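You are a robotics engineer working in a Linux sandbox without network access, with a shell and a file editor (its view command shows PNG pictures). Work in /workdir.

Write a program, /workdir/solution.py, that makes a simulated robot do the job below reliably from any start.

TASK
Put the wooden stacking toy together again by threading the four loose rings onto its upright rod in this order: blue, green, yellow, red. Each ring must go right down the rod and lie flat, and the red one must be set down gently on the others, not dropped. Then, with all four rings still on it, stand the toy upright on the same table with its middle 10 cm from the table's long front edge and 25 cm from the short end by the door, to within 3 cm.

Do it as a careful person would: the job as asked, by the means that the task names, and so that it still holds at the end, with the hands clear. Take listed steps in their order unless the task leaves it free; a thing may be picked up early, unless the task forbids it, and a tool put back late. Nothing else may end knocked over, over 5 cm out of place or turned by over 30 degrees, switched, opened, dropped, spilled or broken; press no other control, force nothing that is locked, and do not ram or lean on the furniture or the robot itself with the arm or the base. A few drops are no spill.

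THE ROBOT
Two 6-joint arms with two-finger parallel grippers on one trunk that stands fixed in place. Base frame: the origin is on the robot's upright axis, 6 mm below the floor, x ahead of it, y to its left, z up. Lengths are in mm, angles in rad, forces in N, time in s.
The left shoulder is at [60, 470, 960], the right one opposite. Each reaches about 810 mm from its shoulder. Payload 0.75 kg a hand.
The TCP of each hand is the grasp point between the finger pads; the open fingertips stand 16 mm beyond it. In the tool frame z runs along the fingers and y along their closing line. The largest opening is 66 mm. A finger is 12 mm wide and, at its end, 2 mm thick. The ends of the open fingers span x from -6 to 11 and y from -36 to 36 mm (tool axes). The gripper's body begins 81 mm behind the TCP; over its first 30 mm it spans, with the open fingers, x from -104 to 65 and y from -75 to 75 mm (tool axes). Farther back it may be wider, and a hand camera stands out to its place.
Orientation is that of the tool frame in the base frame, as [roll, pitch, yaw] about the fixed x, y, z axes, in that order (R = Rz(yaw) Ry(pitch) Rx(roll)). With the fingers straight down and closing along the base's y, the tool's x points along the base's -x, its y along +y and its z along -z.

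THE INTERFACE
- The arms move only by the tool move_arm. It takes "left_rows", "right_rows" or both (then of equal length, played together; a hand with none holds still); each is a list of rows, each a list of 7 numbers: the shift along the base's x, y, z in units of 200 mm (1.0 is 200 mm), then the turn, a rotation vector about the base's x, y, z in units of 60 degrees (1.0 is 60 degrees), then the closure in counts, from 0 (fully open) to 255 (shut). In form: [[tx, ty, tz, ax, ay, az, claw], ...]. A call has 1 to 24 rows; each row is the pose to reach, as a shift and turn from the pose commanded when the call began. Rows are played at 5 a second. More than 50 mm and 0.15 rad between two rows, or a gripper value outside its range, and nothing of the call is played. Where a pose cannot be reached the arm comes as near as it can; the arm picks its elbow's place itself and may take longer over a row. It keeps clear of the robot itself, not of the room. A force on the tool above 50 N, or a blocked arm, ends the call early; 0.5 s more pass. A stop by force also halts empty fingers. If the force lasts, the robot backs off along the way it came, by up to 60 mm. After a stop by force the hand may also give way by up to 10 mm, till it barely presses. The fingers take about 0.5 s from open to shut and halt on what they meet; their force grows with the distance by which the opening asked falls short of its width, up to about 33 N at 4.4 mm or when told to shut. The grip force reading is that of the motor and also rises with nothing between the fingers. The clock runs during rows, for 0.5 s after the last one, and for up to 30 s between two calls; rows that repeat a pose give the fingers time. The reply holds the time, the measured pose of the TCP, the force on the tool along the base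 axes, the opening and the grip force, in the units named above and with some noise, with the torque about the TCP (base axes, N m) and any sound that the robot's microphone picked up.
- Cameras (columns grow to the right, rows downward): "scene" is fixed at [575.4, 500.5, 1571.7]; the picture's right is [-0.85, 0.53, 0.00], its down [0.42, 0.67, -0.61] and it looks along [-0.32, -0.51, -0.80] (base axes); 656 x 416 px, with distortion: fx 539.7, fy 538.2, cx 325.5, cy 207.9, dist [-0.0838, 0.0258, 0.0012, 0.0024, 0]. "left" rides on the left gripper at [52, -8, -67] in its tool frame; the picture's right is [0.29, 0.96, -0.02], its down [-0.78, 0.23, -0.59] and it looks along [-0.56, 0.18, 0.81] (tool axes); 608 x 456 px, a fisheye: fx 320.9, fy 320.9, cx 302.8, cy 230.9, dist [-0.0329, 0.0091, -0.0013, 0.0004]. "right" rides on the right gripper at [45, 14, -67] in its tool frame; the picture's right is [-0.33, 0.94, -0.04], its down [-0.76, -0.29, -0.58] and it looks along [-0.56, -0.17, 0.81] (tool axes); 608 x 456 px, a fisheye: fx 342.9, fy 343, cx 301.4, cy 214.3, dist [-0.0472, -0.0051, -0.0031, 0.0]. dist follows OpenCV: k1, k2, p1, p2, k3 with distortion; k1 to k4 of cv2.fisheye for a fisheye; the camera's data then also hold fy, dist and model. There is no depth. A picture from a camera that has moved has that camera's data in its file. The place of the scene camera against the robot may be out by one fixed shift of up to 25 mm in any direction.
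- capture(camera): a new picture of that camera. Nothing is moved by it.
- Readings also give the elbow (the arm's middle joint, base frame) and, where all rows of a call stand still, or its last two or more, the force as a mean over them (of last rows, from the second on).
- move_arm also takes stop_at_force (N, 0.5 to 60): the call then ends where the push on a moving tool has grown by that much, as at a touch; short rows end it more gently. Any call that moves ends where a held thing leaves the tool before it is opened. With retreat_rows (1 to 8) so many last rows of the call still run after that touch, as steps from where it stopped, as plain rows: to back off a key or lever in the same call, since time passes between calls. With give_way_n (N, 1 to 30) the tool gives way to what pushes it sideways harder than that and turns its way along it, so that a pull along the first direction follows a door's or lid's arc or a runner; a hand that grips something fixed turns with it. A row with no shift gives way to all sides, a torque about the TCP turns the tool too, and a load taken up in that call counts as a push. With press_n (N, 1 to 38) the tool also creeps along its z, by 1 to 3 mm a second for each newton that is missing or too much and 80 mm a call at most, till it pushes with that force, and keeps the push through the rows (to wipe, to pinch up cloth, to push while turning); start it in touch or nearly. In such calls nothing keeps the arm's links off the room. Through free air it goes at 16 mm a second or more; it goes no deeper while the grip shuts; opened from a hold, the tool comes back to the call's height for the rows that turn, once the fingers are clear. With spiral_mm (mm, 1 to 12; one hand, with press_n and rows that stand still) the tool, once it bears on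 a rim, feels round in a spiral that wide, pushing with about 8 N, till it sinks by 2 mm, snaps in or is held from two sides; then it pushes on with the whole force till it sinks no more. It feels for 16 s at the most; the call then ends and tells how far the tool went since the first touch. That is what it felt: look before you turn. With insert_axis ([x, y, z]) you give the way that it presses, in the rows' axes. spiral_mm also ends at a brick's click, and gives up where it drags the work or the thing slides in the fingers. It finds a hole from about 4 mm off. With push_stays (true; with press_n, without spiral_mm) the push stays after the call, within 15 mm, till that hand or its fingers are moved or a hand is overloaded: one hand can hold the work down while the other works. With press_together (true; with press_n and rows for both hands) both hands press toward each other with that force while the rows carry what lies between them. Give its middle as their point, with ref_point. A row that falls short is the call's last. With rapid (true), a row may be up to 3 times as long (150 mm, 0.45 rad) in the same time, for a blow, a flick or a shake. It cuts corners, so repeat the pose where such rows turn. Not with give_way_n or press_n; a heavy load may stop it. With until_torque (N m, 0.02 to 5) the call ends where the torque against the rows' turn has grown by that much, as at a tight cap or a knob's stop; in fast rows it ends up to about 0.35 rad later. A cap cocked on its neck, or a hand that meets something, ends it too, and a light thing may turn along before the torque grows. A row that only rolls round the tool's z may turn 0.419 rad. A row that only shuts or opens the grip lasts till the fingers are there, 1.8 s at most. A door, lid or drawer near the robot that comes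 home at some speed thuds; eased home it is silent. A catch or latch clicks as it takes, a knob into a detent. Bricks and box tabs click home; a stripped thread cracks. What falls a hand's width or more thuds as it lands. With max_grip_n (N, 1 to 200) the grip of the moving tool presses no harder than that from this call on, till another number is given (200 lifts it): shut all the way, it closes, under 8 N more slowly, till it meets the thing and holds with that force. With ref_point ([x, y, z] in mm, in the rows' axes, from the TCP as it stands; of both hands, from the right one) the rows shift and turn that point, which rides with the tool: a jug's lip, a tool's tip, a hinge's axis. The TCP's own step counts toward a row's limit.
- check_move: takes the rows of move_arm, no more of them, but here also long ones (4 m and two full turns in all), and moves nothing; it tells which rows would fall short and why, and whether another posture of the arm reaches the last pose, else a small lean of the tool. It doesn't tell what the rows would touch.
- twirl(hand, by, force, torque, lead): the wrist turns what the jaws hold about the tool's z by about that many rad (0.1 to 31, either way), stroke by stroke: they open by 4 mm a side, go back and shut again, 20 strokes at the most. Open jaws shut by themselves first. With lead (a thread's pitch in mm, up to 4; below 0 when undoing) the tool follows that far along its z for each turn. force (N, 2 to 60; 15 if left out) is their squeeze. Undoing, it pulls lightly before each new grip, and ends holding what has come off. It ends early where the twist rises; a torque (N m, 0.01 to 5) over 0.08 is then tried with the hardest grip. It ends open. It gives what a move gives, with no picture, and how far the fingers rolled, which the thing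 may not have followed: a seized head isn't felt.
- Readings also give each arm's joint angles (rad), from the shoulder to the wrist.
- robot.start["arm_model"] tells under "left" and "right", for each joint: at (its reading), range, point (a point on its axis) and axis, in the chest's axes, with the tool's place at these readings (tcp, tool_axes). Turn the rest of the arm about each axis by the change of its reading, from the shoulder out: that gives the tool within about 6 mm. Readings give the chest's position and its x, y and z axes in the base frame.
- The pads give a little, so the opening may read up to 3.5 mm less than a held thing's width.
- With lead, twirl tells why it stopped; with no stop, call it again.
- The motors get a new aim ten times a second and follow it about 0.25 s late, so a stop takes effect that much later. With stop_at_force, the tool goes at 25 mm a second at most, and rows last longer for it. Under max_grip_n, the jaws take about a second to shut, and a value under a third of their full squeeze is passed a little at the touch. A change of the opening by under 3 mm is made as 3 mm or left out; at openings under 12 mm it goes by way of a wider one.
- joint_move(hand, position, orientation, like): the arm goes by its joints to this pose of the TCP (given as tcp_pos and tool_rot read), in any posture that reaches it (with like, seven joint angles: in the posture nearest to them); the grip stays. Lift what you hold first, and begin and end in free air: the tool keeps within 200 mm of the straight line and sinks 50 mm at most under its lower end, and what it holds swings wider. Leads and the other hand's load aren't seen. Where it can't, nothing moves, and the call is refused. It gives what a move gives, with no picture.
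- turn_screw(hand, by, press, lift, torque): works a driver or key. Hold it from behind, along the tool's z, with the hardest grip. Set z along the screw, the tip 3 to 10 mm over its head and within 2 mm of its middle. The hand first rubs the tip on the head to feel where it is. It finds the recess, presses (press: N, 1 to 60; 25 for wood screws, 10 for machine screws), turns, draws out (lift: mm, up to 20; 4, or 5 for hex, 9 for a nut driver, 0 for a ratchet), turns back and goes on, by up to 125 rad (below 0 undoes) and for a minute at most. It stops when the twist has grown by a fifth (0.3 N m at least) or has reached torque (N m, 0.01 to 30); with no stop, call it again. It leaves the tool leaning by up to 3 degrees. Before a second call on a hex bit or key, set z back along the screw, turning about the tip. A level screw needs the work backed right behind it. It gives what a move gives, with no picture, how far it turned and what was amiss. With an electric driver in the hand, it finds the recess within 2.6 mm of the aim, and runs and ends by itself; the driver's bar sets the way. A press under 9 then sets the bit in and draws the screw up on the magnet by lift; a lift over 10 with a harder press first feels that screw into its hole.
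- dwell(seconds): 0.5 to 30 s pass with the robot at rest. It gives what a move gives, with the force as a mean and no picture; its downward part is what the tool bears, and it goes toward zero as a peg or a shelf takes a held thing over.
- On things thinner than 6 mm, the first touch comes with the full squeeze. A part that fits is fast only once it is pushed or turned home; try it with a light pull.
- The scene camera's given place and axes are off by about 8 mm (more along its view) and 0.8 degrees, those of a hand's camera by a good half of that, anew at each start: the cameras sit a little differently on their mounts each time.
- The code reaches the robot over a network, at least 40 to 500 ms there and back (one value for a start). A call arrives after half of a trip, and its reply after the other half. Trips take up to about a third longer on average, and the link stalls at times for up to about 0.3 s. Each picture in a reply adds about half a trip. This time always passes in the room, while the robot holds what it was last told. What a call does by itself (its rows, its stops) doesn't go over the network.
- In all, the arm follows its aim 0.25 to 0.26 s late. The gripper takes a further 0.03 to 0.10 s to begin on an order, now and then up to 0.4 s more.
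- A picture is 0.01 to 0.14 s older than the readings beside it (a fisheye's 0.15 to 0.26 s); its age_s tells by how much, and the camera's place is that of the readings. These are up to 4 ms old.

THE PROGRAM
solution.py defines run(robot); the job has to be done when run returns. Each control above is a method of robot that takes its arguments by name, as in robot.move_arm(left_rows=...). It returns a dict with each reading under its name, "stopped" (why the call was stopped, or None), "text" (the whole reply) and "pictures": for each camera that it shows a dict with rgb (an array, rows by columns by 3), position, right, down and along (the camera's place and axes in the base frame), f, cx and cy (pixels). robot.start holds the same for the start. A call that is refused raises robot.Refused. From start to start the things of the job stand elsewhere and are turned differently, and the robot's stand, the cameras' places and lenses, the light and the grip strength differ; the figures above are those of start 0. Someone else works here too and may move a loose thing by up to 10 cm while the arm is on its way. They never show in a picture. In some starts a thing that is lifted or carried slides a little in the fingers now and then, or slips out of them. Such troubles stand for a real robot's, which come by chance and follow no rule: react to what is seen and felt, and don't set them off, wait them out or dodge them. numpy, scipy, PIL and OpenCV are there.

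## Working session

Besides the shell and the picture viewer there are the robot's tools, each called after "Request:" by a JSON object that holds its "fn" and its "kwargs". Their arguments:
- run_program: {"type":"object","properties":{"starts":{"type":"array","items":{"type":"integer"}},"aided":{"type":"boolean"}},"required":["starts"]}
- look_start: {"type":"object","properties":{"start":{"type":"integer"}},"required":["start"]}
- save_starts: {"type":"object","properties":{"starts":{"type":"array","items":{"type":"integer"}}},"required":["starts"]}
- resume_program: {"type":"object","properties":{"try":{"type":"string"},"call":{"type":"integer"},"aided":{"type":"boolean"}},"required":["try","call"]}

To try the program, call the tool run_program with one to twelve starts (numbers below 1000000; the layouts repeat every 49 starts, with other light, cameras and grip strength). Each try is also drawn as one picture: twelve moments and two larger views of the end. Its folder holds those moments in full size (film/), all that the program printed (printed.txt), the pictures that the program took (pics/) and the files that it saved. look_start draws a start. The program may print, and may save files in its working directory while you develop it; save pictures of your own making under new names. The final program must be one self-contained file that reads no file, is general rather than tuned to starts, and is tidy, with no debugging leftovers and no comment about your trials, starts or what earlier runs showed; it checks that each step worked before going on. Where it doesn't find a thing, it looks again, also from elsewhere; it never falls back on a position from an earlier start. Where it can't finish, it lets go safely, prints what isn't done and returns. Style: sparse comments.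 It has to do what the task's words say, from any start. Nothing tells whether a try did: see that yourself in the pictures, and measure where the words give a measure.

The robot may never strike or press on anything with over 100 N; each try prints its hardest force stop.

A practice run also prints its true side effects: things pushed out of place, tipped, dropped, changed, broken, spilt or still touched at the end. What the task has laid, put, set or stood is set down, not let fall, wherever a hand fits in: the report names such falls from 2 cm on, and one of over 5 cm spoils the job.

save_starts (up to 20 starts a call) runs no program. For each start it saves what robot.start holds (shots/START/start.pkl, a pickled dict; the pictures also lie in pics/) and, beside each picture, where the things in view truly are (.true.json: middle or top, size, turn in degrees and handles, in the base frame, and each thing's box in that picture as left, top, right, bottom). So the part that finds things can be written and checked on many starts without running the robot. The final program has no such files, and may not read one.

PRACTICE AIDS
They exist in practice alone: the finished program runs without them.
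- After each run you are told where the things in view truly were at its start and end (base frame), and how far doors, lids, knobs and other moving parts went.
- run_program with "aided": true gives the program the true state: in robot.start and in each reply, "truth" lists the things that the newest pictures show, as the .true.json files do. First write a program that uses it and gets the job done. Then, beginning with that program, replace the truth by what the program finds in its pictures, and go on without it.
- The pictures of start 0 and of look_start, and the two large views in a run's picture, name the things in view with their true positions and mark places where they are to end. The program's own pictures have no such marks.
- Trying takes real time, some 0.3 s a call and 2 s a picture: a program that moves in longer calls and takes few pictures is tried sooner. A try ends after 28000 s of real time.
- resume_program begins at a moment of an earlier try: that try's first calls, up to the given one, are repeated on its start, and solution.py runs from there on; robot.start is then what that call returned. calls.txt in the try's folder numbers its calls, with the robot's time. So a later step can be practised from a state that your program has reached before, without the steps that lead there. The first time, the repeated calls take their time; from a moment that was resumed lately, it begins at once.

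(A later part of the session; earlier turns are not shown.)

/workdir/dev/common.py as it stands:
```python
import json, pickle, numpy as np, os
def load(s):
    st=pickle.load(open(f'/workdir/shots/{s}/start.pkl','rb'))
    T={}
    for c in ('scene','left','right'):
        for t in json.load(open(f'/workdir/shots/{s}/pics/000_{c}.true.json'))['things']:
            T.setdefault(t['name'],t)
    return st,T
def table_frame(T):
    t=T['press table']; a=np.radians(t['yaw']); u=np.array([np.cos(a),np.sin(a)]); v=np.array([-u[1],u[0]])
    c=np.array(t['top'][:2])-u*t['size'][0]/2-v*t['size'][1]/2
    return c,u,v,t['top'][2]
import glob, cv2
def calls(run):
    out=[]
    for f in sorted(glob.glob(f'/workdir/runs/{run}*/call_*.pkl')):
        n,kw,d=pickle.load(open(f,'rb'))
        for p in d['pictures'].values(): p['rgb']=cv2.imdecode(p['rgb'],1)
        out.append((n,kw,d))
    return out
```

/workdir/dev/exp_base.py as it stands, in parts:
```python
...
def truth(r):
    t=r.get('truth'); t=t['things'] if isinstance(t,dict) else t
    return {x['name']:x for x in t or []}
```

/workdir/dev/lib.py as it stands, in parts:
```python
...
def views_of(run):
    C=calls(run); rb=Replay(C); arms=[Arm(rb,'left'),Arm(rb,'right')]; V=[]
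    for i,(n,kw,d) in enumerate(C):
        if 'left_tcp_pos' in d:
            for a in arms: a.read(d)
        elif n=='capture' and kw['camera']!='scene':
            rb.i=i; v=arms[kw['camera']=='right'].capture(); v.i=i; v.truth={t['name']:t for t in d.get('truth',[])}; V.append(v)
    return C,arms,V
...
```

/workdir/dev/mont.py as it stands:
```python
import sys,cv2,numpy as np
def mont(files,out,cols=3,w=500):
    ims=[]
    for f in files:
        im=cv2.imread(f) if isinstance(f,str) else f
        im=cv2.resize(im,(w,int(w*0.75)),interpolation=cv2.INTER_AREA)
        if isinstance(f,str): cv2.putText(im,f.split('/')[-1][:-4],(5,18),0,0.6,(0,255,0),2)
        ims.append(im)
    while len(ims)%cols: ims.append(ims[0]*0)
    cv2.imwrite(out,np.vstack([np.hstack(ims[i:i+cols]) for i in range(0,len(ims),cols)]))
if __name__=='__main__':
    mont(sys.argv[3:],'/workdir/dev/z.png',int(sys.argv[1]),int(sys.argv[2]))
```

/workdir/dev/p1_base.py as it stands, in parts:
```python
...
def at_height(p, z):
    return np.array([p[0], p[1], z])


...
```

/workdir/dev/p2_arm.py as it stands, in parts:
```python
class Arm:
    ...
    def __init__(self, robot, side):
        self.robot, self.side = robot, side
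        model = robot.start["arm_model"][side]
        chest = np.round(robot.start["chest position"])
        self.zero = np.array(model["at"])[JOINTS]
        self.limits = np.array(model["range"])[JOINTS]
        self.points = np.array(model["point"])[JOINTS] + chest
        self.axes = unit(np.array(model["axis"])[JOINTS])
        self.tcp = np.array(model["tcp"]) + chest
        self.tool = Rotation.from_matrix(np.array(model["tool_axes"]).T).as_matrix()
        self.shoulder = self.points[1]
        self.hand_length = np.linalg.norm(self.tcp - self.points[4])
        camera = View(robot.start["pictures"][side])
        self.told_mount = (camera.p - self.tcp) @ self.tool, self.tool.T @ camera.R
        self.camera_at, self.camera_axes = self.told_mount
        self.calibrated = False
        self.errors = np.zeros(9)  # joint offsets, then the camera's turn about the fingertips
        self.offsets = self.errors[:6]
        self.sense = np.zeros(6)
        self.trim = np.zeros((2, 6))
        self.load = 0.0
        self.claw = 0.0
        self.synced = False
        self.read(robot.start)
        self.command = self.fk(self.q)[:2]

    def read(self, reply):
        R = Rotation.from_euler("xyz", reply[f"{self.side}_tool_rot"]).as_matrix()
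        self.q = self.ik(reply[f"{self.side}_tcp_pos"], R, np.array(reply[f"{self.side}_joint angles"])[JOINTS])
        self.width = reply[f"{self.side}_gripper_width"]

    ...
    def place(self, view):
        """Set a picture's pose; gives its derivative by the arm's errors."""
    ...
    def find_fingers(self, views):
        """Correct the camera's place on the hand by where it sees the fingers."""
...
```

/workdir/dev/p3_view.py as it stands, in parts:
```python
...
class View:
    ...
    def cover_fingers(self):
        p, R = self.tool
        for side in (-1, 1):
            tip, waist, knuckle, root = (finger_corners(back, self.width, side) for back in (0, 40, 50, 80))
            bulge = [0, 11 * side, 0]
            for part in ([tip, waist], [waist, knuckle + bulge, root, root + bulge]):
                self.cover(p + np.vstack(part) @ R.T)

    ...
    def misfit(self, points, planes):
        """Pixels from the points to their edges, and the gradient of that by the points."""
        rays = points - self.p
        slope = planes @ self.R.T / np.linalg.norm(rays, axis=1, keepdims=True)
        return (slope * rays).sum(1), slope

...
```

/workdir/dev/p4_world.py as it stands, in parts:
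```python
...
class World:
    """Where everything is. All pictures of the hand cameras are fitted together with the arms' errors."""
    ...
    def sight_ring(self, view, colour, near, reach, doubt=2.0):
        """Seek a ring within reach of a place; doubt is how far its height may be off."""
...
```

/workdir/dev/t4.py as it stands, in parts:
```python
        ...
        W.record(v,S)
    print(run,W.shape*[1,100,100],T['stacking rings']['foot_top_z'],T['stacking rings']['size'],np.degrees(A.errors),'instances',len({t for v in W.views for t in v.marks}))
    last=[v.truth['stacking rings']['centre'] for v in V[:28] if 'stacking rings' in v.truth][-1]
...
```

View /workdir/dev/z.png

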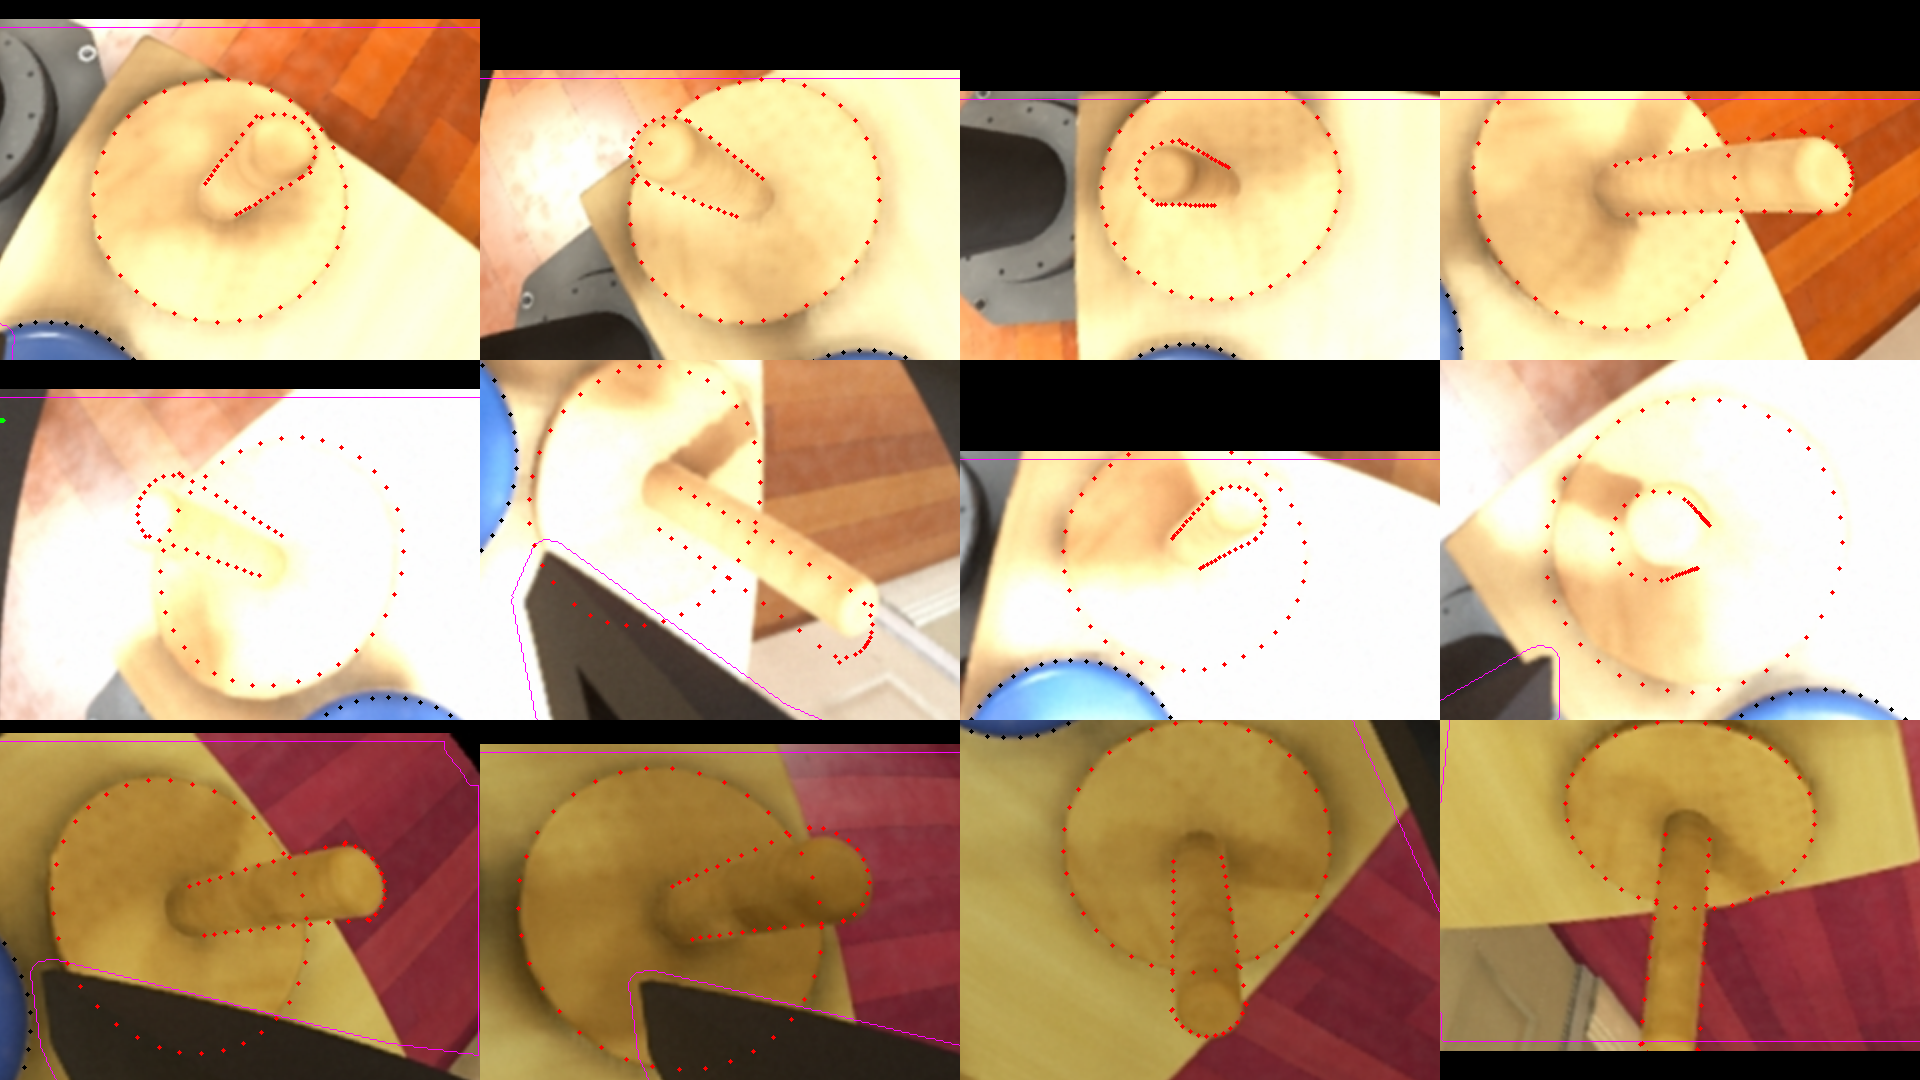

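```bash
cd /workdir/dev && sed -i 's/ROD, ROD_TOP, ROD_RIM = 8.7, 131.0, 2.5/ROD, ROD_TOP, ROD_RIM = 9.7, 131.0, 6.0/; s/"toy": 56.0/"toy": 55.5/; s/BASE_LOW, BASE_TOP, BASE_RIM = 4.0, 12.5, 2.0/BASE_LOW, BASE_TOP, BASE_RIM = 5.0, 12.5, 3.0/' p1_base.py && python3 - <<'E'
from common import *
r=[]
for s in range(49):
    st,T=load(s)
    if 'stacking rings' in T: z=T['stacking rings']['size']; r.append((z[0],z[1],z[2],round(z[0]/z[2],3),T['blue ring']['size'][2]))
print(sorted(set(r)))
E
python3 t3.py 007_start8
```

```text
[(111.0, 111.0, 131.0, 0.847, 21.0), (112.0, 112.0, 131.0, 0.855, 21.0), (112.0, 112.0, 132.0, 0.848, 21.0), (113.0, 113.0, 132.0, 0.856, 21.0), (113.0, 113.0, 133.0, 0.85, 21.0), (115.0, 115.0, 135.0, 0.852, 22.0), (117.0, 117.0, 137.0, 0.854, 22.0), (117.0, 117.0, 138.0, 0.848, 22.0), (118.0, 118.0, 138.0, 0.855, 22.0), (118.0, 118.0, 139.0, 0.849, 22.0), (119.0, 119.0, 139.0, 0.856, 22.0)]
fingers [-6.86  2.14 -5.61] 1.0 1.0 0.13930654525756836
4 b*1.00/0.97 g*1.00/0.97 r*0.78/0.90 [715.15  99.49  99.75]  0.1
9 b0.78/0.86 g0.95/0.92 y!0.42/0.67 r1.00/0.91 [713.91 100.09  96.79]  0.1
14 b*0.86/0.96 g*1.00/0.97 r1.00/0.86 [699.35 100.23  95.22]  0.1
19 b0.86/0.98 g*1.00/0.97 r*1.00/0.91 [696.54 101.28  95.37]  0.1
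24 b*1.00/0.92 g*0.62/0.78 r*1.00/0.78 [704.84 101.79  96.26]  0.1
29 b*0.94/0.97 g*0.72/0.91 r*1.00/0.83 [704.59 101.85  95.82] toy 0.35 (0.33/0.29) [17.  6.] 0.2
34 b*1.00/0.98 g*1.00/0.97 y!0.38/0.92 r*1.00/0.86 [708.39 102.1   94.6 ] toy 0.35 (0.34/0.28) [ -1. -40.] 0.2
39 b*0.80/0.98 g*0.94/1.00 [711.78 102.47  94.08] toy 0.33 (0.33/0.31) [ -6. -31.] 0.2
44 b*1.00/0.91 g*1.00/0.88 r*0.94/0.80 t!0.89/0.66 [713.08 101.76  94.06] toy 0.55 (0.47/0.40) [14. 11.] 0.2
49 b*1.00/0.98 g*0.91/0.98 r*0.47/0.80 t!1.00/0.62 [712.3  101.64  93.38] toy 0.54 (0.52/0.30) [13.  3.] 0.2
54 b*0.94/0.98 g*1.00/0.89 r1.00/0.86 [714.59 102.21  93.3 ] toy 0.40 (0.38/0.23) [10. -9.] 0.2
59 b*0.95/0.89 g*0.84/0.83 r*1.00/0.81 [715.63 102.04  92.74] toy 0.47 (0.48/0.35) [-4.  3.] 0.2
64 b*0.98/0.95 g*1.00/1.00 r*0.69/0.89 t*0.47/0.85 [714.95 102.26  93.07] toy 0.48 (0.45/0.28) [2. 4.] 0.2
69 b*0.97/0.98 g*1.00/0.91 r*1.00/0.84 t!1.00/0.68 [717.54 102.02  93.08] toy 0.60 (0.57/0.35) [11.  8.] 0.2
7 b1.00/0.89 g*1.00/0.97 r*0.66/0.90 t!0.83/0.65 [718.68 101.9   93.12] toy 0.51 (0.48/0.38) [11.  8.] 0.2
12 b*0.84/0.96 g*1.00/0.94 r*1.00/0.88 [718.72 101.76  92.82] toy 0.44 (0.46/0.42) [ 3. -3.] 0.2
17 b0.86/1.00 g1.00/0.92 r1.00/0.86 t!1.00/0.58 [718.7  101.64  92.44] toy 0.52 (0.49/0.27) [10. -1.] 0.2
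22 b*0.81/1.00 g*1.00/1.00 y!0.33/1.00 r*1.00/0.89 t0.74/0.75 [712.54 101.83  92.24] toy 0.59 (0.51/0.32) [ 3. -1.] 0.2
27 b*1.00/0.97 g*0.86/0.91 r*1.00/0.88 t!0.86/0.68 [713.46 102.09  92.82] toy 0.57 (0.53/0.36) [11. 14.] 0.2
32 b0.97/0.95 g0.75/0.94 r1.00/0.83 t!0.33/0.62 [716.85 101.22  92.36] toy 0.52 (0.47/0.38) [ -38. -116.] 0.2
37 b*0.89/1.00 g*1.00/0.91 r*0.64/0.85 [717.18 101.21  91.78] toy 0.35 (0.30/0.28) [-12.  -9.] 0.2
42 b0.72/1.00 g0.92/1.00 t!0.38/0.63 [715.38 101.11  91.67] toy 0.40 (0.37/0.33) [ 16. -43.] 0.2
47 b1.00/0.95 g0.95/1.00 r0.86/0.76 t*0.94/0.84 [716.23 101.11  92.75] toy 0.64 (0.58/0.37) [19. 10.] 0.3
52 b0.88/0.96 g0.48/0.94 r1.00/0.80 t0.93/0.61 [715.27 100.77  92.87] toy 0.46 (0.37/0.35) [18.  6.] 0.3
57 b1.00/0.92 g0.97/0.97 r1.00/0.86 [715.96 100.41  92.51] toy 0.43 (0.33/0.24) [16.  6.] 0.2
62 b1.00/0.86 g0.92/0.90 r1.00/0.88 [716.32 100.34  92.34] toy 0.45 (0.44/0.32) [18.  5.] 0.2
67 b1.00/1.00 g1.00/1.00 y*0.61/0.79 r1.00/0.89 t!0.89/0.56 [715.62 100.23  92.25] toy 0.60 (0.54/0.30) [12.  7.] 0.3
72 b0.78/1.00 g0.77/0.88 r1.00/0.84 t0.85/0.62 [716.58 100.31  92.45] toy 0.57 (0.55/0.32) [19.  9.] 0.3
[-4.15 -0.05 -0.57  3.93 -0.71 -0.75  0.16 -0.14  0.02]
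{'blue': array([23.82,  9.59]), 'green': array([28.03, 13.55]), 'red': array([22.03, 15.53]), 'toy': array([17.93,  8.46]), 'yellow': array([34.15, 18.46])} [714.0, 845.0]
```

View /workdir/dev/z.png

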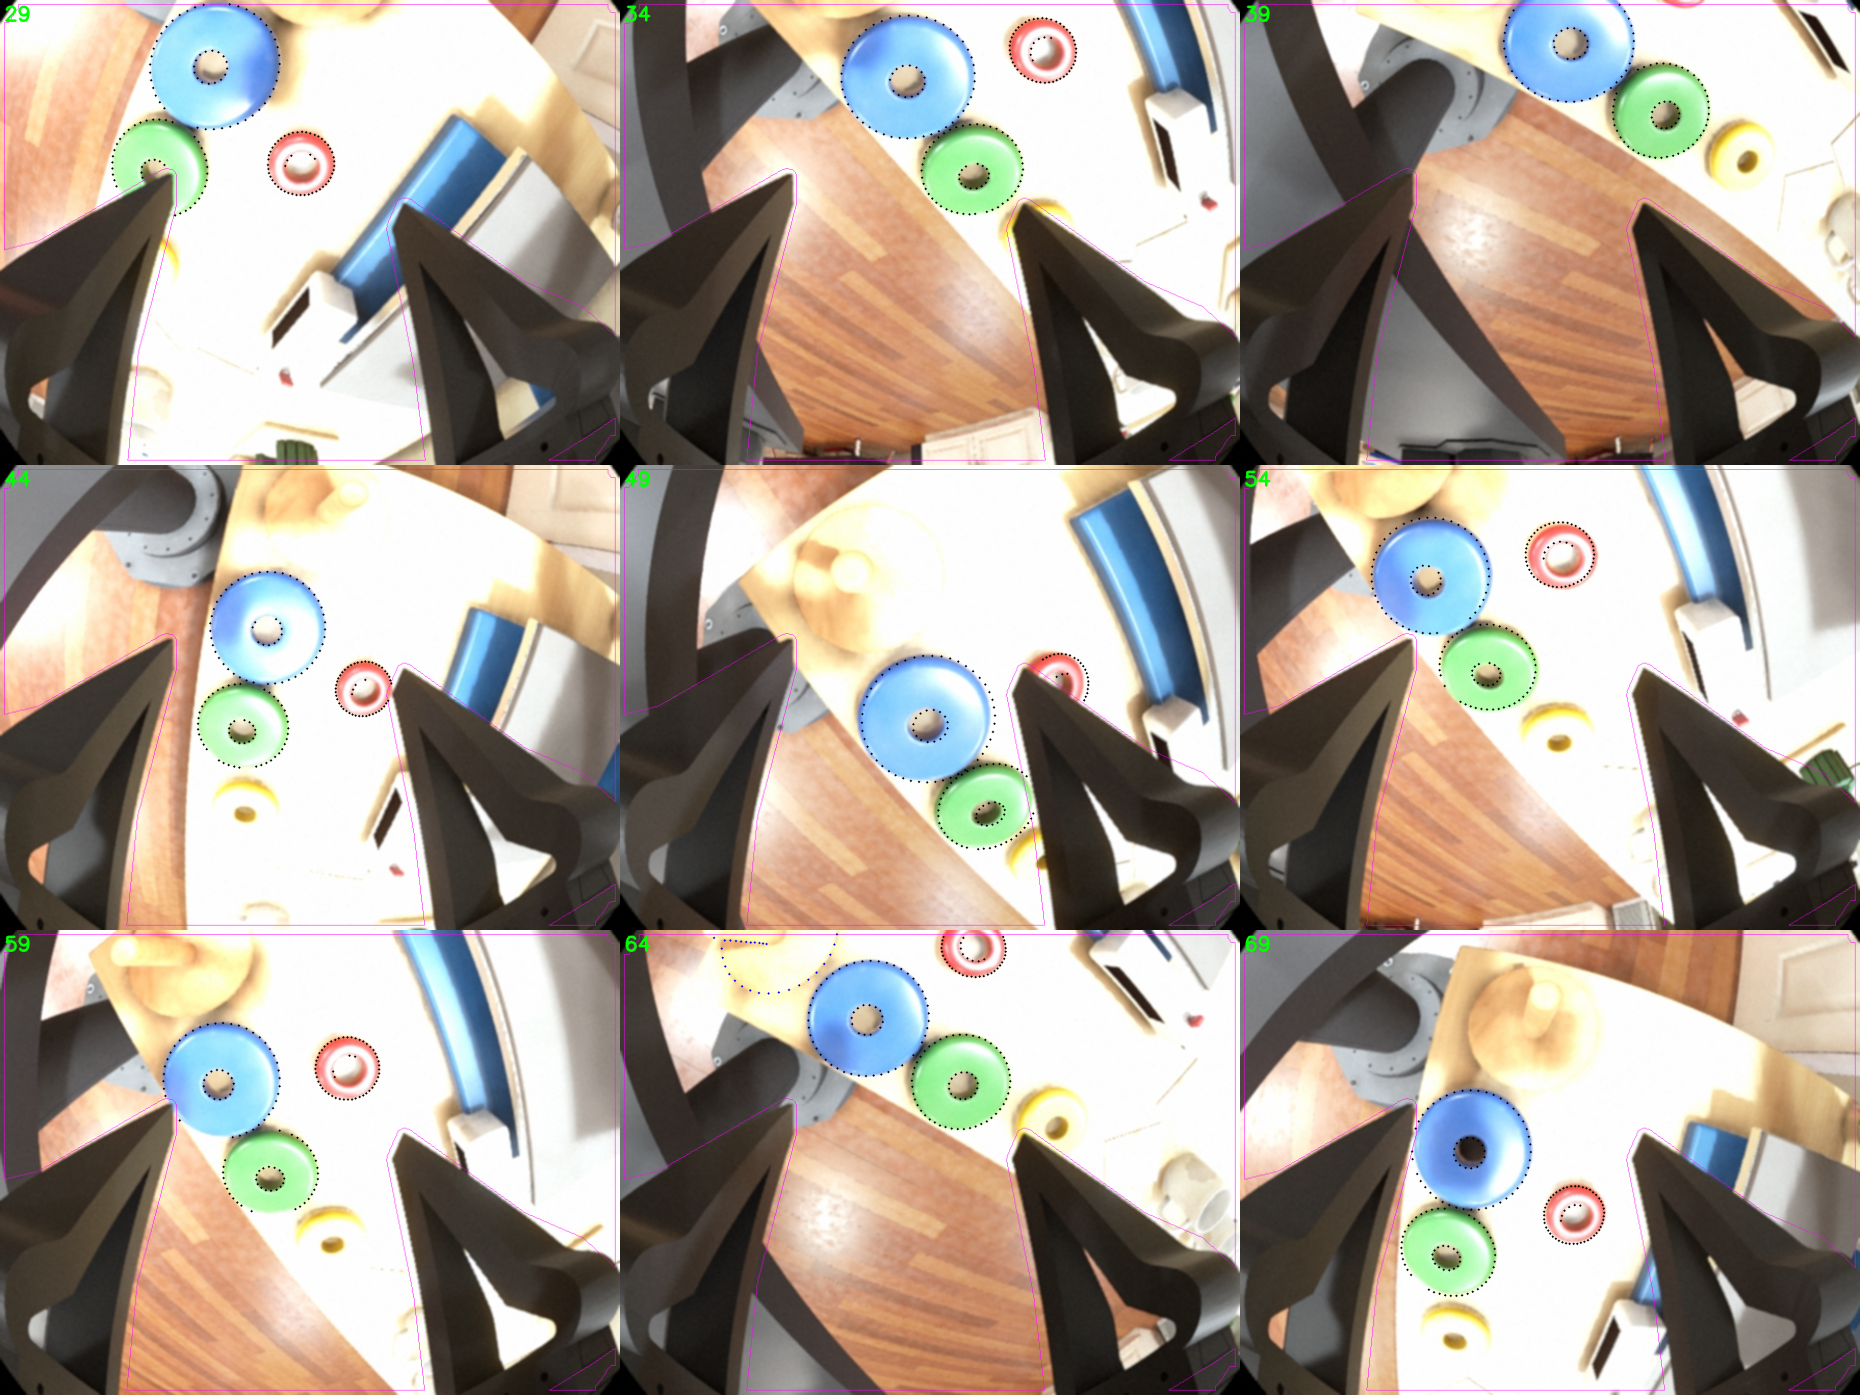

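```bash
cd /workdir/dev && cat > t5.py <<'E'
import lib
from lib import *
from scipy.optimize import least_squares
for run in sys.argv[1:]:
    C,arms,V=views_of(run); T={t['name']:t for t in C[0][2]['truth']}
    A=V[0].arm; f=A.find_fingers(V[0:10:2]); print('fingers',f.foot,f.seen,f.matched)
    W=World(arms); W.shape[:]=T['stacking rings']['foot_top_z'][0],*[T['stacking rings']['size'][2]/131]*2
    obs=[]
    for k,v in enumerate(V[:28]):
        A.place(v); v.cover_fingers()
        for c in ('blue','green','red'):
            m=W.sight_ring(v,c,np.array(T[c+' ring']['centre']),80,30)
            if m and m.clear: obs.append((v,c,m))
    def res(x,free,per=False):
        A.errors[:]=x[:9]; A.camera_at=at0+x[9:12]*free; out=[]
        for v in V[:28]: A.place(v)
        for v,c,m in obs:
            i=('blue','green','red').index(c); foot=at_height(np.array(T[c+' ring']['centre'])[:2]+x[14+2*i:16+2*i],W.table+x[12])
            out.append(v.misfit(foot+m.local*W.shape[1]*(1+x[13]),m.planes)[0])
        if per: return out
        return np.concatenate(out+[x[14:20]*3,x[:9]*10])
    at0=A.camera_at.copy()
    for free in (0,1):
        r=least_squares(res,np.zeros(20),args=(free,),x_scale=[.01]*9+[1]*4+[.01]+[1]*6); x=r.x
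        print(run,free,'rms',r.fun.std(),'offs',np.degrees(x[:9]),'mount',x[9:12],'z',x[12],'s',x[13]*100,x[14:])
    print([f'{v.i}{c[0]}:{e.std():.1f}' for (v,c,m),e in zip(obs,res(x,1,True))])
E
python3 t5.py 007_start8 007_start0 007_start9
```

```text
fingers [-6.86  2.14 -5.61] 1.0 1.0
007_start8 0 rms 3.556490705495811 offs [-1.57  0.37  0.18  4.35 -1.3  28.84 -0.01  0.87 30.28] mount [ 0. -0. -0.] z -14.149168565390832 s 2.301883673626865 [ 0.18 -1.74  1.33 -2.96  3.38 -0.26]
007_start8 1 rms 3.2245286290248716 offs [-1.92  2.27 -0.69  5.   -1.19 -0.47 -1.04 -0.99  0.47] mount [ 8.31 -5.69 -6.55] z -15.976418407339327 s 2.5242034361500814 [-1.4  -1.05  0.9  -1.82  1.23  1.76]
['4b:2.8', '4g:3.9', '4r:4.6', '7b:1.6', '7g:1.5', '7r:1.4', '9b:4.8', '9g:4.0', '9r:2.9', '12b:1.6', '12g:1.6', '12r:0.6', '14b:3.9', '14g:2.4', '14r:1.6', '17b:0.8', '17g:1.1', '17r:0.4', '19b:4.1', '19g:3.7', '19r:7.4', '22b:3.9', '22g:3.5', '22r:3.6', '24b:2.3', '24g:0.9', '24r:2.6', '27b:1.2', '27g:1.1', '27r:1.3', '29b:0.6', '29g:0.9', '29r:0.8', '32b:0.5', '32g:1.0', '32r:0.5', '34b:1.4', '34g:2.4', '34r:3.0', '37b:2.6', '37g:3.1', '39b:1.7', '39g:1.5', '42b:2.3', '42g:2.5', '44b:2.0', '44g:3.9', '44r:3.4', '47b:1.9', '47g:1.6', '47r:2.0', '49b:0.9', '49g:2.0', '49r:1.8', '52b:3.4', '52g:3.8', '54b:6.8', '54g:7.5', '54r:6.4', '57b:1.3', '57g:0.8', '57r:1.8', '59b:8.2', '59g:7.0', '59r:7.9', '62b:1.7', '62g:1.7', '62r:2.5', '64b:2.8', '64g:3.8', '67b:0.5', '67g:0.6', '67r:0.6', '69b:1.5', '69g:3.6', '69r:3.5', '72b:2.3', '72g:2.2', '72r:2.7']
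fingers [-3.09  1.51  6.94] 1.0 1.0
007_start0 0 rms 0.4917500004496856 offs [ 1.16  0.39 -0.21 -2.74 -0.48  2.01  0.39 -0.56  0.85] mount [  6.51  81.55 -58.24] z -1.187792439676252 s -0.3402632427062791 [ 0.64 -0.35  0.01 -0.78  0.68 -0.12]
007_start0 1 rms 0.4805406483348642 offs [ 1.12  0.48 -0.24 -2.69 -0.47  0.58  0.35 -0.66 -0.58] mount [ 0.59 -0.17 -0.88] z -0.9948649349010333 s -0.27236841119823285 [ 0.53 -0.31  0.01 -0.78  0.62  0.01]
['4b:0.4', '4g:0.4', '4r:0.3', '7b:0.5', '7g:0.4', '7r:0.4', '9b:0.4', '9g:0.5', '9r:0.4', '12b:0.4', '12g:0.4', '12r:0.4', '14b:0.4', '14g:0.4', '14r:0.3', '17b:0.4', '17g:0.4', '17r:0.3', '19b:0.4', '19g:0.4', '19r:0.4', '22b:0.5', '22g:0.6', '22r:0.4', '24b:0.5', '24g:0.5', '24r:0.4', '27b:0.6', '27g:0.3', '27r:0.4', '29b:0.4', '29g:0.5', '29r:0.3', '32b:0.4', '32g:0.4', '32r:0.4', '34b:0.4', '34g:0.5', '37b:0.4', '37g:0.4', '37r:0.4', '39b:0.5', '39r:0.5', '42b:0.3', '42g:0.6', '42r:0.6', '44b:0.4', '44g:0.4', '44r:0.4', '47b:0.5', '47g:0.5', '47r:0.4', '49b:0.4', '49g:0.4', '49r:0.3', '52b:0.5', '52g:0.4', '52r:0.4', '54b:0.4', '54g:0.4', '54r:0.3', '57b:0.4', '57g:0.4', '57r:0.4', '59b:0.4', '59g:0.4', '59r:0.6', '62b:1.0', '62g:0.6', '62r:0.6', '64b:0.5', '64g:0.4', '64r:0.4', '67b:0.5', '67g:0.4', '67r:0.3', '69b:0.4', '69r:0.4', '72b:0.4', '72g:0.4', '72r:0.5']
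fingers [ 4.06 -0.39 -8.31] 1.0 1.0
007_start9 0 rms 0.6822751846218368 offs [-0.35  0.07 -0.01  0.61 -0.05  9.82  0.13 -0.24 -8.11] mount [-127.92   91.8    27.47] z -0.9859117249232308 s 0.49916928212617206 [-0.72  0.21 -0.7  -0.56 -0.38 -0.66]
007_start9 1 rms 0.6662894502697468 offs [-0.32  0.2  -0.02  0.55 -0.08  0.85  0.11 -0.19  0.85] mount [ 0.43  0.6  -1.77] z -0.3589047474554452 s 0.5985091780310019 [-0.77  0.24 -0.64 -0.66 -0.29 -0.58]
['4b:1.0', '4g:1.0', '4r:0.8', '7b:0.5', '7g:0.5', '7r:0.6', '9b:0.8', '9g:0.6', '9r:0.4', '12b:0.6', '12g:0.4', '12r:0.5', '14b:0.7', '14g:1.2', '14r:0.7', '17b:1.0', '17g:0.9', '17r:0.5', '19b:1.1', '19g:1.0', '19r:1.0', '22b:0.5', '22g:0.5', '22r:0.4', '24b:0.6', '24g:0.5', '24r:0.7', '27b:0.4', '27g:0.4', '27r:0.5', '29b:0.4', '29g:0.5', '29r:0.7', '32b:0.5', '32g:0.5', '32r:0.5', '34b:0.8', '34g:0.5', '34r:0.7', '37b:0.6', '37g:0.6', '37r:0.5', '39b:0.5', '39g:0.5', '39r:0.6', '42b:0.6', '42g:0.5', '42r:0.6', '44b:0.5', '44g:0.5', '47b:0.4', '47g:0.5', '47r:0.6', '49b:0.2', '49g:0.6', '49r:0.9', '52g:0.8', '52r:0.6', '54b:1.0', '54g:0.5', '54r:0.7', '57b:0.6', '57g:0.7', '57r:0.5', '59b:1.1', '59g:0.6', '59r:0.7', '62b:0.5', '62g:0.4', '62r:0.7', '64b:0.4', '64g:0.5', '64r:0.8', '67b:0.3', '67g:0.3', '67r:0.5', '69b:0.5', '69g:0.6', '69r:0.7', '72b:0.4', '72g:0.4', '72r:0.6']
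```

```bash
cd /workdir/dev && grep -n "def go" -A14 exp_base.py; cat > t6.py <<'E'
import lib
from lib import *
from scipy.optimize import least_squares
for run in sys.argv[1:]:
    C,arms,V=views_of(run); T={t['name']:t for t in C[0][2]['truth']}
    A=V[0].arm; f=A.find_fingers(V[0:10:2])
    W=World(arms); W.shape[:]=T['stacking rings']['foot_top_z'][0],*[T['stacking rings']['size'][2]/131]*2
    obs=[]
    for k,v in enumerate(V):
        A.read(C[v.i-1][2]); q1=A.q; j=v.i-2
        while 'left_tcp_pos' not in C[j][2]: j-=1
        A.read(C[j][2]); v.dq=q1-A.q; v.dir=np.sign(v.dq); v.settle=v.q-q1; v.age=C[v.i][2]['pictures'][A.side]['age_s']
        rows=np.array(C[v.i-1][1][A.side+'_rows']); 
        A.place(v); v.cover_fingers(); n=0
        for c in ('blue','green','red'):
            m=W.sight_ring(v,c,np.array(T[c+' ring']['centre']),80,30)
            if m and m.clear and k<28: obs.append((v,c,m))
        print(v.i,v.age,len(rows),'dq',v.dq,'settle',v.settle*1000,[v.truth[c+' ring']['centre'][:2] for c in ('blue','green','red') if c+' ring' in v.truth])
    qm=np.mean([v.q for v in V],0)
    def res(x,mode,per=False):
        out=[]
        for v in V[:28]:
            A.errors[:]=x[:9]
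            A.errors[:6]+=x[20:26]*{'none':0,'gain':v.q-qm,'dir':v.dir,'settle':v.settle*100}[mode]
            A.place(v)
        for v,c,m in obs:
            i=('blue','green','red').index(c); foot=at_height(np.array(T[c+' ring']['centre'])[:2]+x[14+2*i:16+2*i],W.table+x[12])
            out.append(v.misfit(foot+m.local*W.shape[1]*(1+x[13]),m.planes)[0])
        if per: return out
        return np.concatenate(out+[x[14:20]*3,x[:9]*100,x[20:]*10])
    for mode in ('gain','dir','settle'):
        r=least_squares(res,np.zeros(26),args=(mode,),x_scale=[.01]*9+[1]*4+[.01]+[1]*6+[.01]*6); x=r.x
        print(run,mode,'rms',r.fun.std(),'offs',np.degrees(x[:9]),'z',x[12],'s',x[13]*100,x[14:20],np.degrees(x[20:]))
E
python3 t6.py 007_start8
```

```text
21:    def go(s,p=None,R=None,step=30,hold=0,width=None,**kw):
22-        p=s.cp if p is None else np.array(p,float); R=s.cR if R is None else R
23-        if width is not None: s.claw=float(np.clip(255*(1-width/66),0,255))
24-        while True:
25-            rows=s.rows(p,R,step,hold); more=len(rows)>24; rows=rows[:24]
26-            r=s.r.move_arm(**{s.n+'_rows':[[float(v) for v in x] for x in rows]},**kw)
27-            s.cp=s.cp+np.array(rows[-1][:3])*200; s.cR=Rot.from_rotvec(np.array(rows[-1][3:6])*np.radians(60)).as_matrix()@s.cR
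28-            if not more: break
29-        s.upd(r); s.show(); return r
30-    def jm(s,p,R,**kw):
31-        r=s.r.joint_move(hand=s.n,position=[float(v) for v in p],orientation=[float(v) for v in Rot.from_matrix(R).as_euler('xyz')],**kw)
32-        s.cp=np.array(p,float); s.cR=R; s.upd(r); s.show(); return r
33-    def show(s):
34-        r=s.last
35-        print(s.n,'cmd',s.cp,'err',s.p-s.cp,'rot',np.degrees(Rot.from_matrix(s.R@s.cR.T).as_rotvec()),'F',r[s.n+'_force'],'w',r[s.n+'_gripper_width'],r[s.n+'_gripper_force'],'q',r[s.n+'_joint angles'])
4 0.215 9 dq [ 0.29  0.55 -0.07  0.03 -0.34 -0.37] settle [ 0.09 -0.38  1.04  0.8  -1.54 -2.78] [[345.0, 118.0], [412.0, 39.0], [446.0, 160.0]]
7 0.238 5 dq [-0.09  0.   -0.    0.05  0.01 -0.12] settle [-0.43 -0.88  1.87  0.09 -1.9  -1.21] [[345.0, 118.0], [412.0, 39.0], [446.0, 160.0]]
9 0.233 11 dq [-0.03  0.11  0.12 -0.51 -0.27 -1.33] settle [ 0.13 -0.22  1.13  0.06 -1.05 -2.02] [[345.0, 118.0], [412.0, 39.0], [446.0, 160.0]]
12 0.222 5 dq [ 0.09  0.02 -0.01 -0.05  0.02  0.12] settle [-0.58 -0.77  1.1   1.17 -2.18 -1.35] [[345.0, 118.0], [412.0, 39.0], [446.0, 160.0]]
14 0.22 3 dq [ 0.    0.06 -0.26  0.1   0.31  0.27] settle [-0.18  0.51 -0.85  1.31  1.4   2.06] [[345.0, 118.0], [412.0, 39.0], [446.0, 160.0]]
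17 0.231 4 dq [ 0.04 -0.    0.04 -0.01 -0.06  0.06] settle [-0.03 -0.46  0.32  0.35 -1.52  0.4 ] [[345.0, 118.0], [412.0, 39.0], [446.0, 160.0]]
19 0.243 3 dq [ 0.03  0.23 -0.4  -0.04  0.07 -0.42] settle [ 0.05  0.32 -1.21  0.85 -1.34 -0.84] [[345.0, 118.0], [412.0, 39.0], [446.0, 160.0]]
22 0.23 4 dq [ 0.    0.11 -0.3  -0.06  0.2  -0.01] settle [-0.22 -2.52  5.08  1.07 -3.69  1.2 ] [[345.0, 118.0], [412.0, 39.0], [446.0, 160.0]]
24 0.231 18 dq [-0.12 -0.3   0.56  0.61 -0.37  2.32] settle [ 0.08 -0.64  1.58 -0.18 -0.41  1.23] [[345.0, 118.0], [412.0, 39.0], [446.0, 160.0]]
27 0.228 4 dq [-0.04  0.07 -0.14  0.05  0.08  0.02] settle [-0.07 -0.8   1.5  -0.22 -0.44  0.77] [[345.0, 118.0], [412.0, 39.0], [446.0, 160.0]]
29 0.221 8 dq [-0.04 -0.22  0.22 -0.28  0.   -1.02] settle [-0.41 -1.07  1.78 -0.91 -2.12 -1.53] [[345.0, 118.0], [412.0, 39.0], [446.0, 160.0]]
32 0.243 4 dq [ 0.07 -0.    0.03 -0.05  0.02  0.04] settle [ 0.43  0.2   1.   -0.59 -2.46  0.32] [[345.0, 118.0], [412.0, 39.0], [446.0, 160.0]]
34 0.235 8 dq [ 0.01 -0.07  0.09  0.02 -0.17 -1.09] settle [-0.74 -1.6   2.73  1.86 -2.93 -2.29] [[345.0, 118.0], [412.0, 39.0], [446.0, 160.0]]
37 0.214 4 dq [-0.04 -0.    0.02  0.   -0.11 -0.05] settle [-1.38 -0.34  1.47  2.46 -2.73 -2.17] [[345.0, 118.0], [412.0, 39.0], [446.0, 160.0]]
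39 0.212 3 dq [ 0.12 -0.   -0.14 -0.01  0.28 -0.18] settle [ 0.48  0.09 -0.83 -0.54  0.42 -0.51] [[345.0, 118.0], [412.0, 39.0], [446.0, 160.0]]
42 0.232 2 dq [-0.01  0.   -0.07  0.01  0.08 -0.05] settle [-0.02 -0.67  1.17  0.63 -1.06 -1.27] [[345.0, 118.0], [412.0, 39.0], [446.0, 160.0]]
44 0.227 11 dq [-0.18  0.11 -0.07  0.13  0.22  1.22] settle [-0.03 -0.45  1.15  0.37 -1.32  0.09] [[345.0, 118.0], [412.0, 39.0], [446.0, 160.0]]
47 0.212 2 dq [ 0.02 -0.02  0.02 -0.04 -0.   -0.02] settle [-0.33 -1.19  1.17 -0.6  -1.61 -1.82] [[345.0, 118.0], [412.0, 39.0], [446.0, 160.0]]
49 0.227 7 dq [ 0.11  0.01  0.18 -0.3  -0.12 -0.69] settle [-0.02 -0.53  1.67 -1.17 -3.17 -2.22] [[345.0, 118.0], [412.0, 39.0], [446.0, 160.0]]
52 0.214 2 dq [-0.    0.    0.   -0.01 -0.04  0.03] settle [-0.11 -0.61  1.5   0.5  -2.45 -0.44] [[345.0, 118.0], [412.0, 39.0], [446.0, 160.0]]
54 0.237 5 dq [-0.29  0.07 -0.34  0.16  0.04 -0.16] settle [-0.82  1.29 -2.48  3.13  0.23  0.17] [[345.0, 118.0], [412.0, 39.0], [446.0, 160.0]]
57 0.215 4 dq [-0.05 -0.05  0.07  0.04 -0.02 -0.08] settle [-1.45  0.6  -0.16  1.92 -0.17 -2.09] [[345.0, 118.0], [412.0, 39.0], [446.0, 160.0]]
59 0.236 2 dq [ 0.11  0.   -0.03 -0.15  0.23  0.19] settle [-0.04 -0.67  0.99  0.34  0.19  1.31] [[345.0, 118.0], [412.0, 39.0], [446.0, 160.0]]
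62 0.226 5 dq [-0.01  0.04  0.   -0.   -0.13 -0.03] settle [ 0.31  0.57 -0.79  1.59  0.26  0.67] [[345.0, 118.0], [412.0, 39.0], [446.0, 160.0]]
64 0.215 4 dq [ 0.17  0.03 -0.17 -0.06  0.25 -0.38] settle [-0.29 -0.98  0.48  2.14 -0.9  -0.84] [[345.0, 118.0], [412.0, 39.0], [446.0, 160.0]]
67 0.213 3 dq [-0.06  0.    0.01  0.05 -0.01 -0.13] settle [ 0.13 -0.57  1.65  0.08 -1.7   1.12] [[345.0, 118.0], [412.0, 39.0], [446.0, 160.0]]
69 0.24 10 dq [-0.09  0.02  0.12  0.23  0.2   1.28] settle [-0.56 -0.93  1.88  0.56 -1.94  0.99] [[345.0, 118.0], [412.0, 39.0], [446.0, 160.0]]
72 0.228 4 dq [ 0.02  0.05 -0.03 -0.06 -0.03 -0.02] settle [ 0.31  1.29 -2.21 -1.46  0.94 -0.64] [[345.0, 118.0], [412.0, 39.0], [446.0, 160.0]]
74 0.217 3 dq [ 0.  0. -0. -0.  0. -0.] settle [ 0.31  0.31 -0.49 -0.65 -0.46 -0.54] [[345.0, 118.0], [412.0, 39.0], [446.0, 160.0]]
76 0.216 3 dq [ 0.  0. -0. -0.  0. -0.] settle [ 0.13 -0.34  0.64 -0.87 -1.6  -0.62] [[345.0, 118.0], [412.0, 39.0], [446.0, 160.0]]
78 0.239 3 dq [ 0. -0.  0. -0. -0. -0.] settle [-0.72  0.72 -1.06  0.23  0.76 -0.41] [[345.0, 118.0], [412.0, 39.0], [446.0, 160.0]]
80 0.227 3 dq [ 0.  0. -0.  0.  0. -0.] settle [-0.72 -0.61  0.59  0.34 -0.9  -0.07] [[345.0, 118.0], [412.0, 39.0], [446.0, 160.0]]
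82 0.216 3 dq [-0.  0. -0.  0.  0. -0.] settle [ 0.02 -0.32  1.34 -0.07 -1.41  0.51] [[345.0, 118.0], [412.0, 39.0], [446.0, 160.0]]
007_start8 gain rms 3.15948487696596 offs [-1.97  1.29  1.48  5.13 -3.75  1.52  0.07  0.16  2.68] z -9.973884722319113 s -3.674793781236955 [ 2.93 -2.87  1.45  1.35 -0.91 -2.79] [-3.6  -2.07 -3.42 -2.19 -2.91 -1.28]
007_start8 dir rms 3.2416087108476086 offs [-1.57  0.96 -0.65  4.29 -0.77  1.92  0.34  0.41  3.88] z -11.540399476166595 s 1.5506876441147257 [ 1.62 -2.62  1.84 -3.48  4.28 -1.84] [-0.17 -0.19 -0.15 -0.11 -0.14 -0.35]
007_start8 settle rms 2.541172779420187 offs [-1.01  1.87  0.39  3.85 -2.72 -0.03  0.63  0.43  0.81] z -26.952181174522078 s 2.143375754137216 [ 0.67 -2.47  1.88 -3.24  3.91 -1.01] [-1.91 -3.59 -4.66 -2.27 -4.7  -5.08]
```

```bash
cd /workdir/dev && python3 - <<'E'
s=open('t6.py').read()
s=s.replace("        print(v.i,v.age","        v.hold=k%2; v.vel=v.dq/max(len(rows)-v.hold,1)\n        0 and print(v.i,v.age")
s=s.replace("A.errors[:6]+=x[20:26]*{'none':0,'gain':v.q-qm,'dir':v.dir,'settle':v.settle*100}[mode]","A.errors[:6]+=x[20+v.hold]*v.vel*10")
s=s.replace("('gain','dir','settle')","('vel',)").replace("np.degrees(x[20:]))","x[20:22]*10)")
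open('t6.py','w').write(s)
E
python3 t6.py 007_start8 007_start9
```

```text
007_start8 vel rms 1.2396089755756348 offs [-1.31  1.29 -0.12  4.14 -1.76  0.68  0.44  0.05  1.67] z -9.352331811843866 s -1.050272991463522 [ 3.02 -3.6   2.46 -1.88  2.21 -2.96] [-0.28 -0.03]
007_start9 vel rms 0.6253286613363918 offs [-0.28  0.14  0.09  0.54 -0.21  1.22  0.02 -0.23  0.48] z -1.7955303884746052 s 0.38547443421675764 [-0.54  0.23 -0.49 -0.42 -0.29 -0.53] [-0.03  0.01]
```

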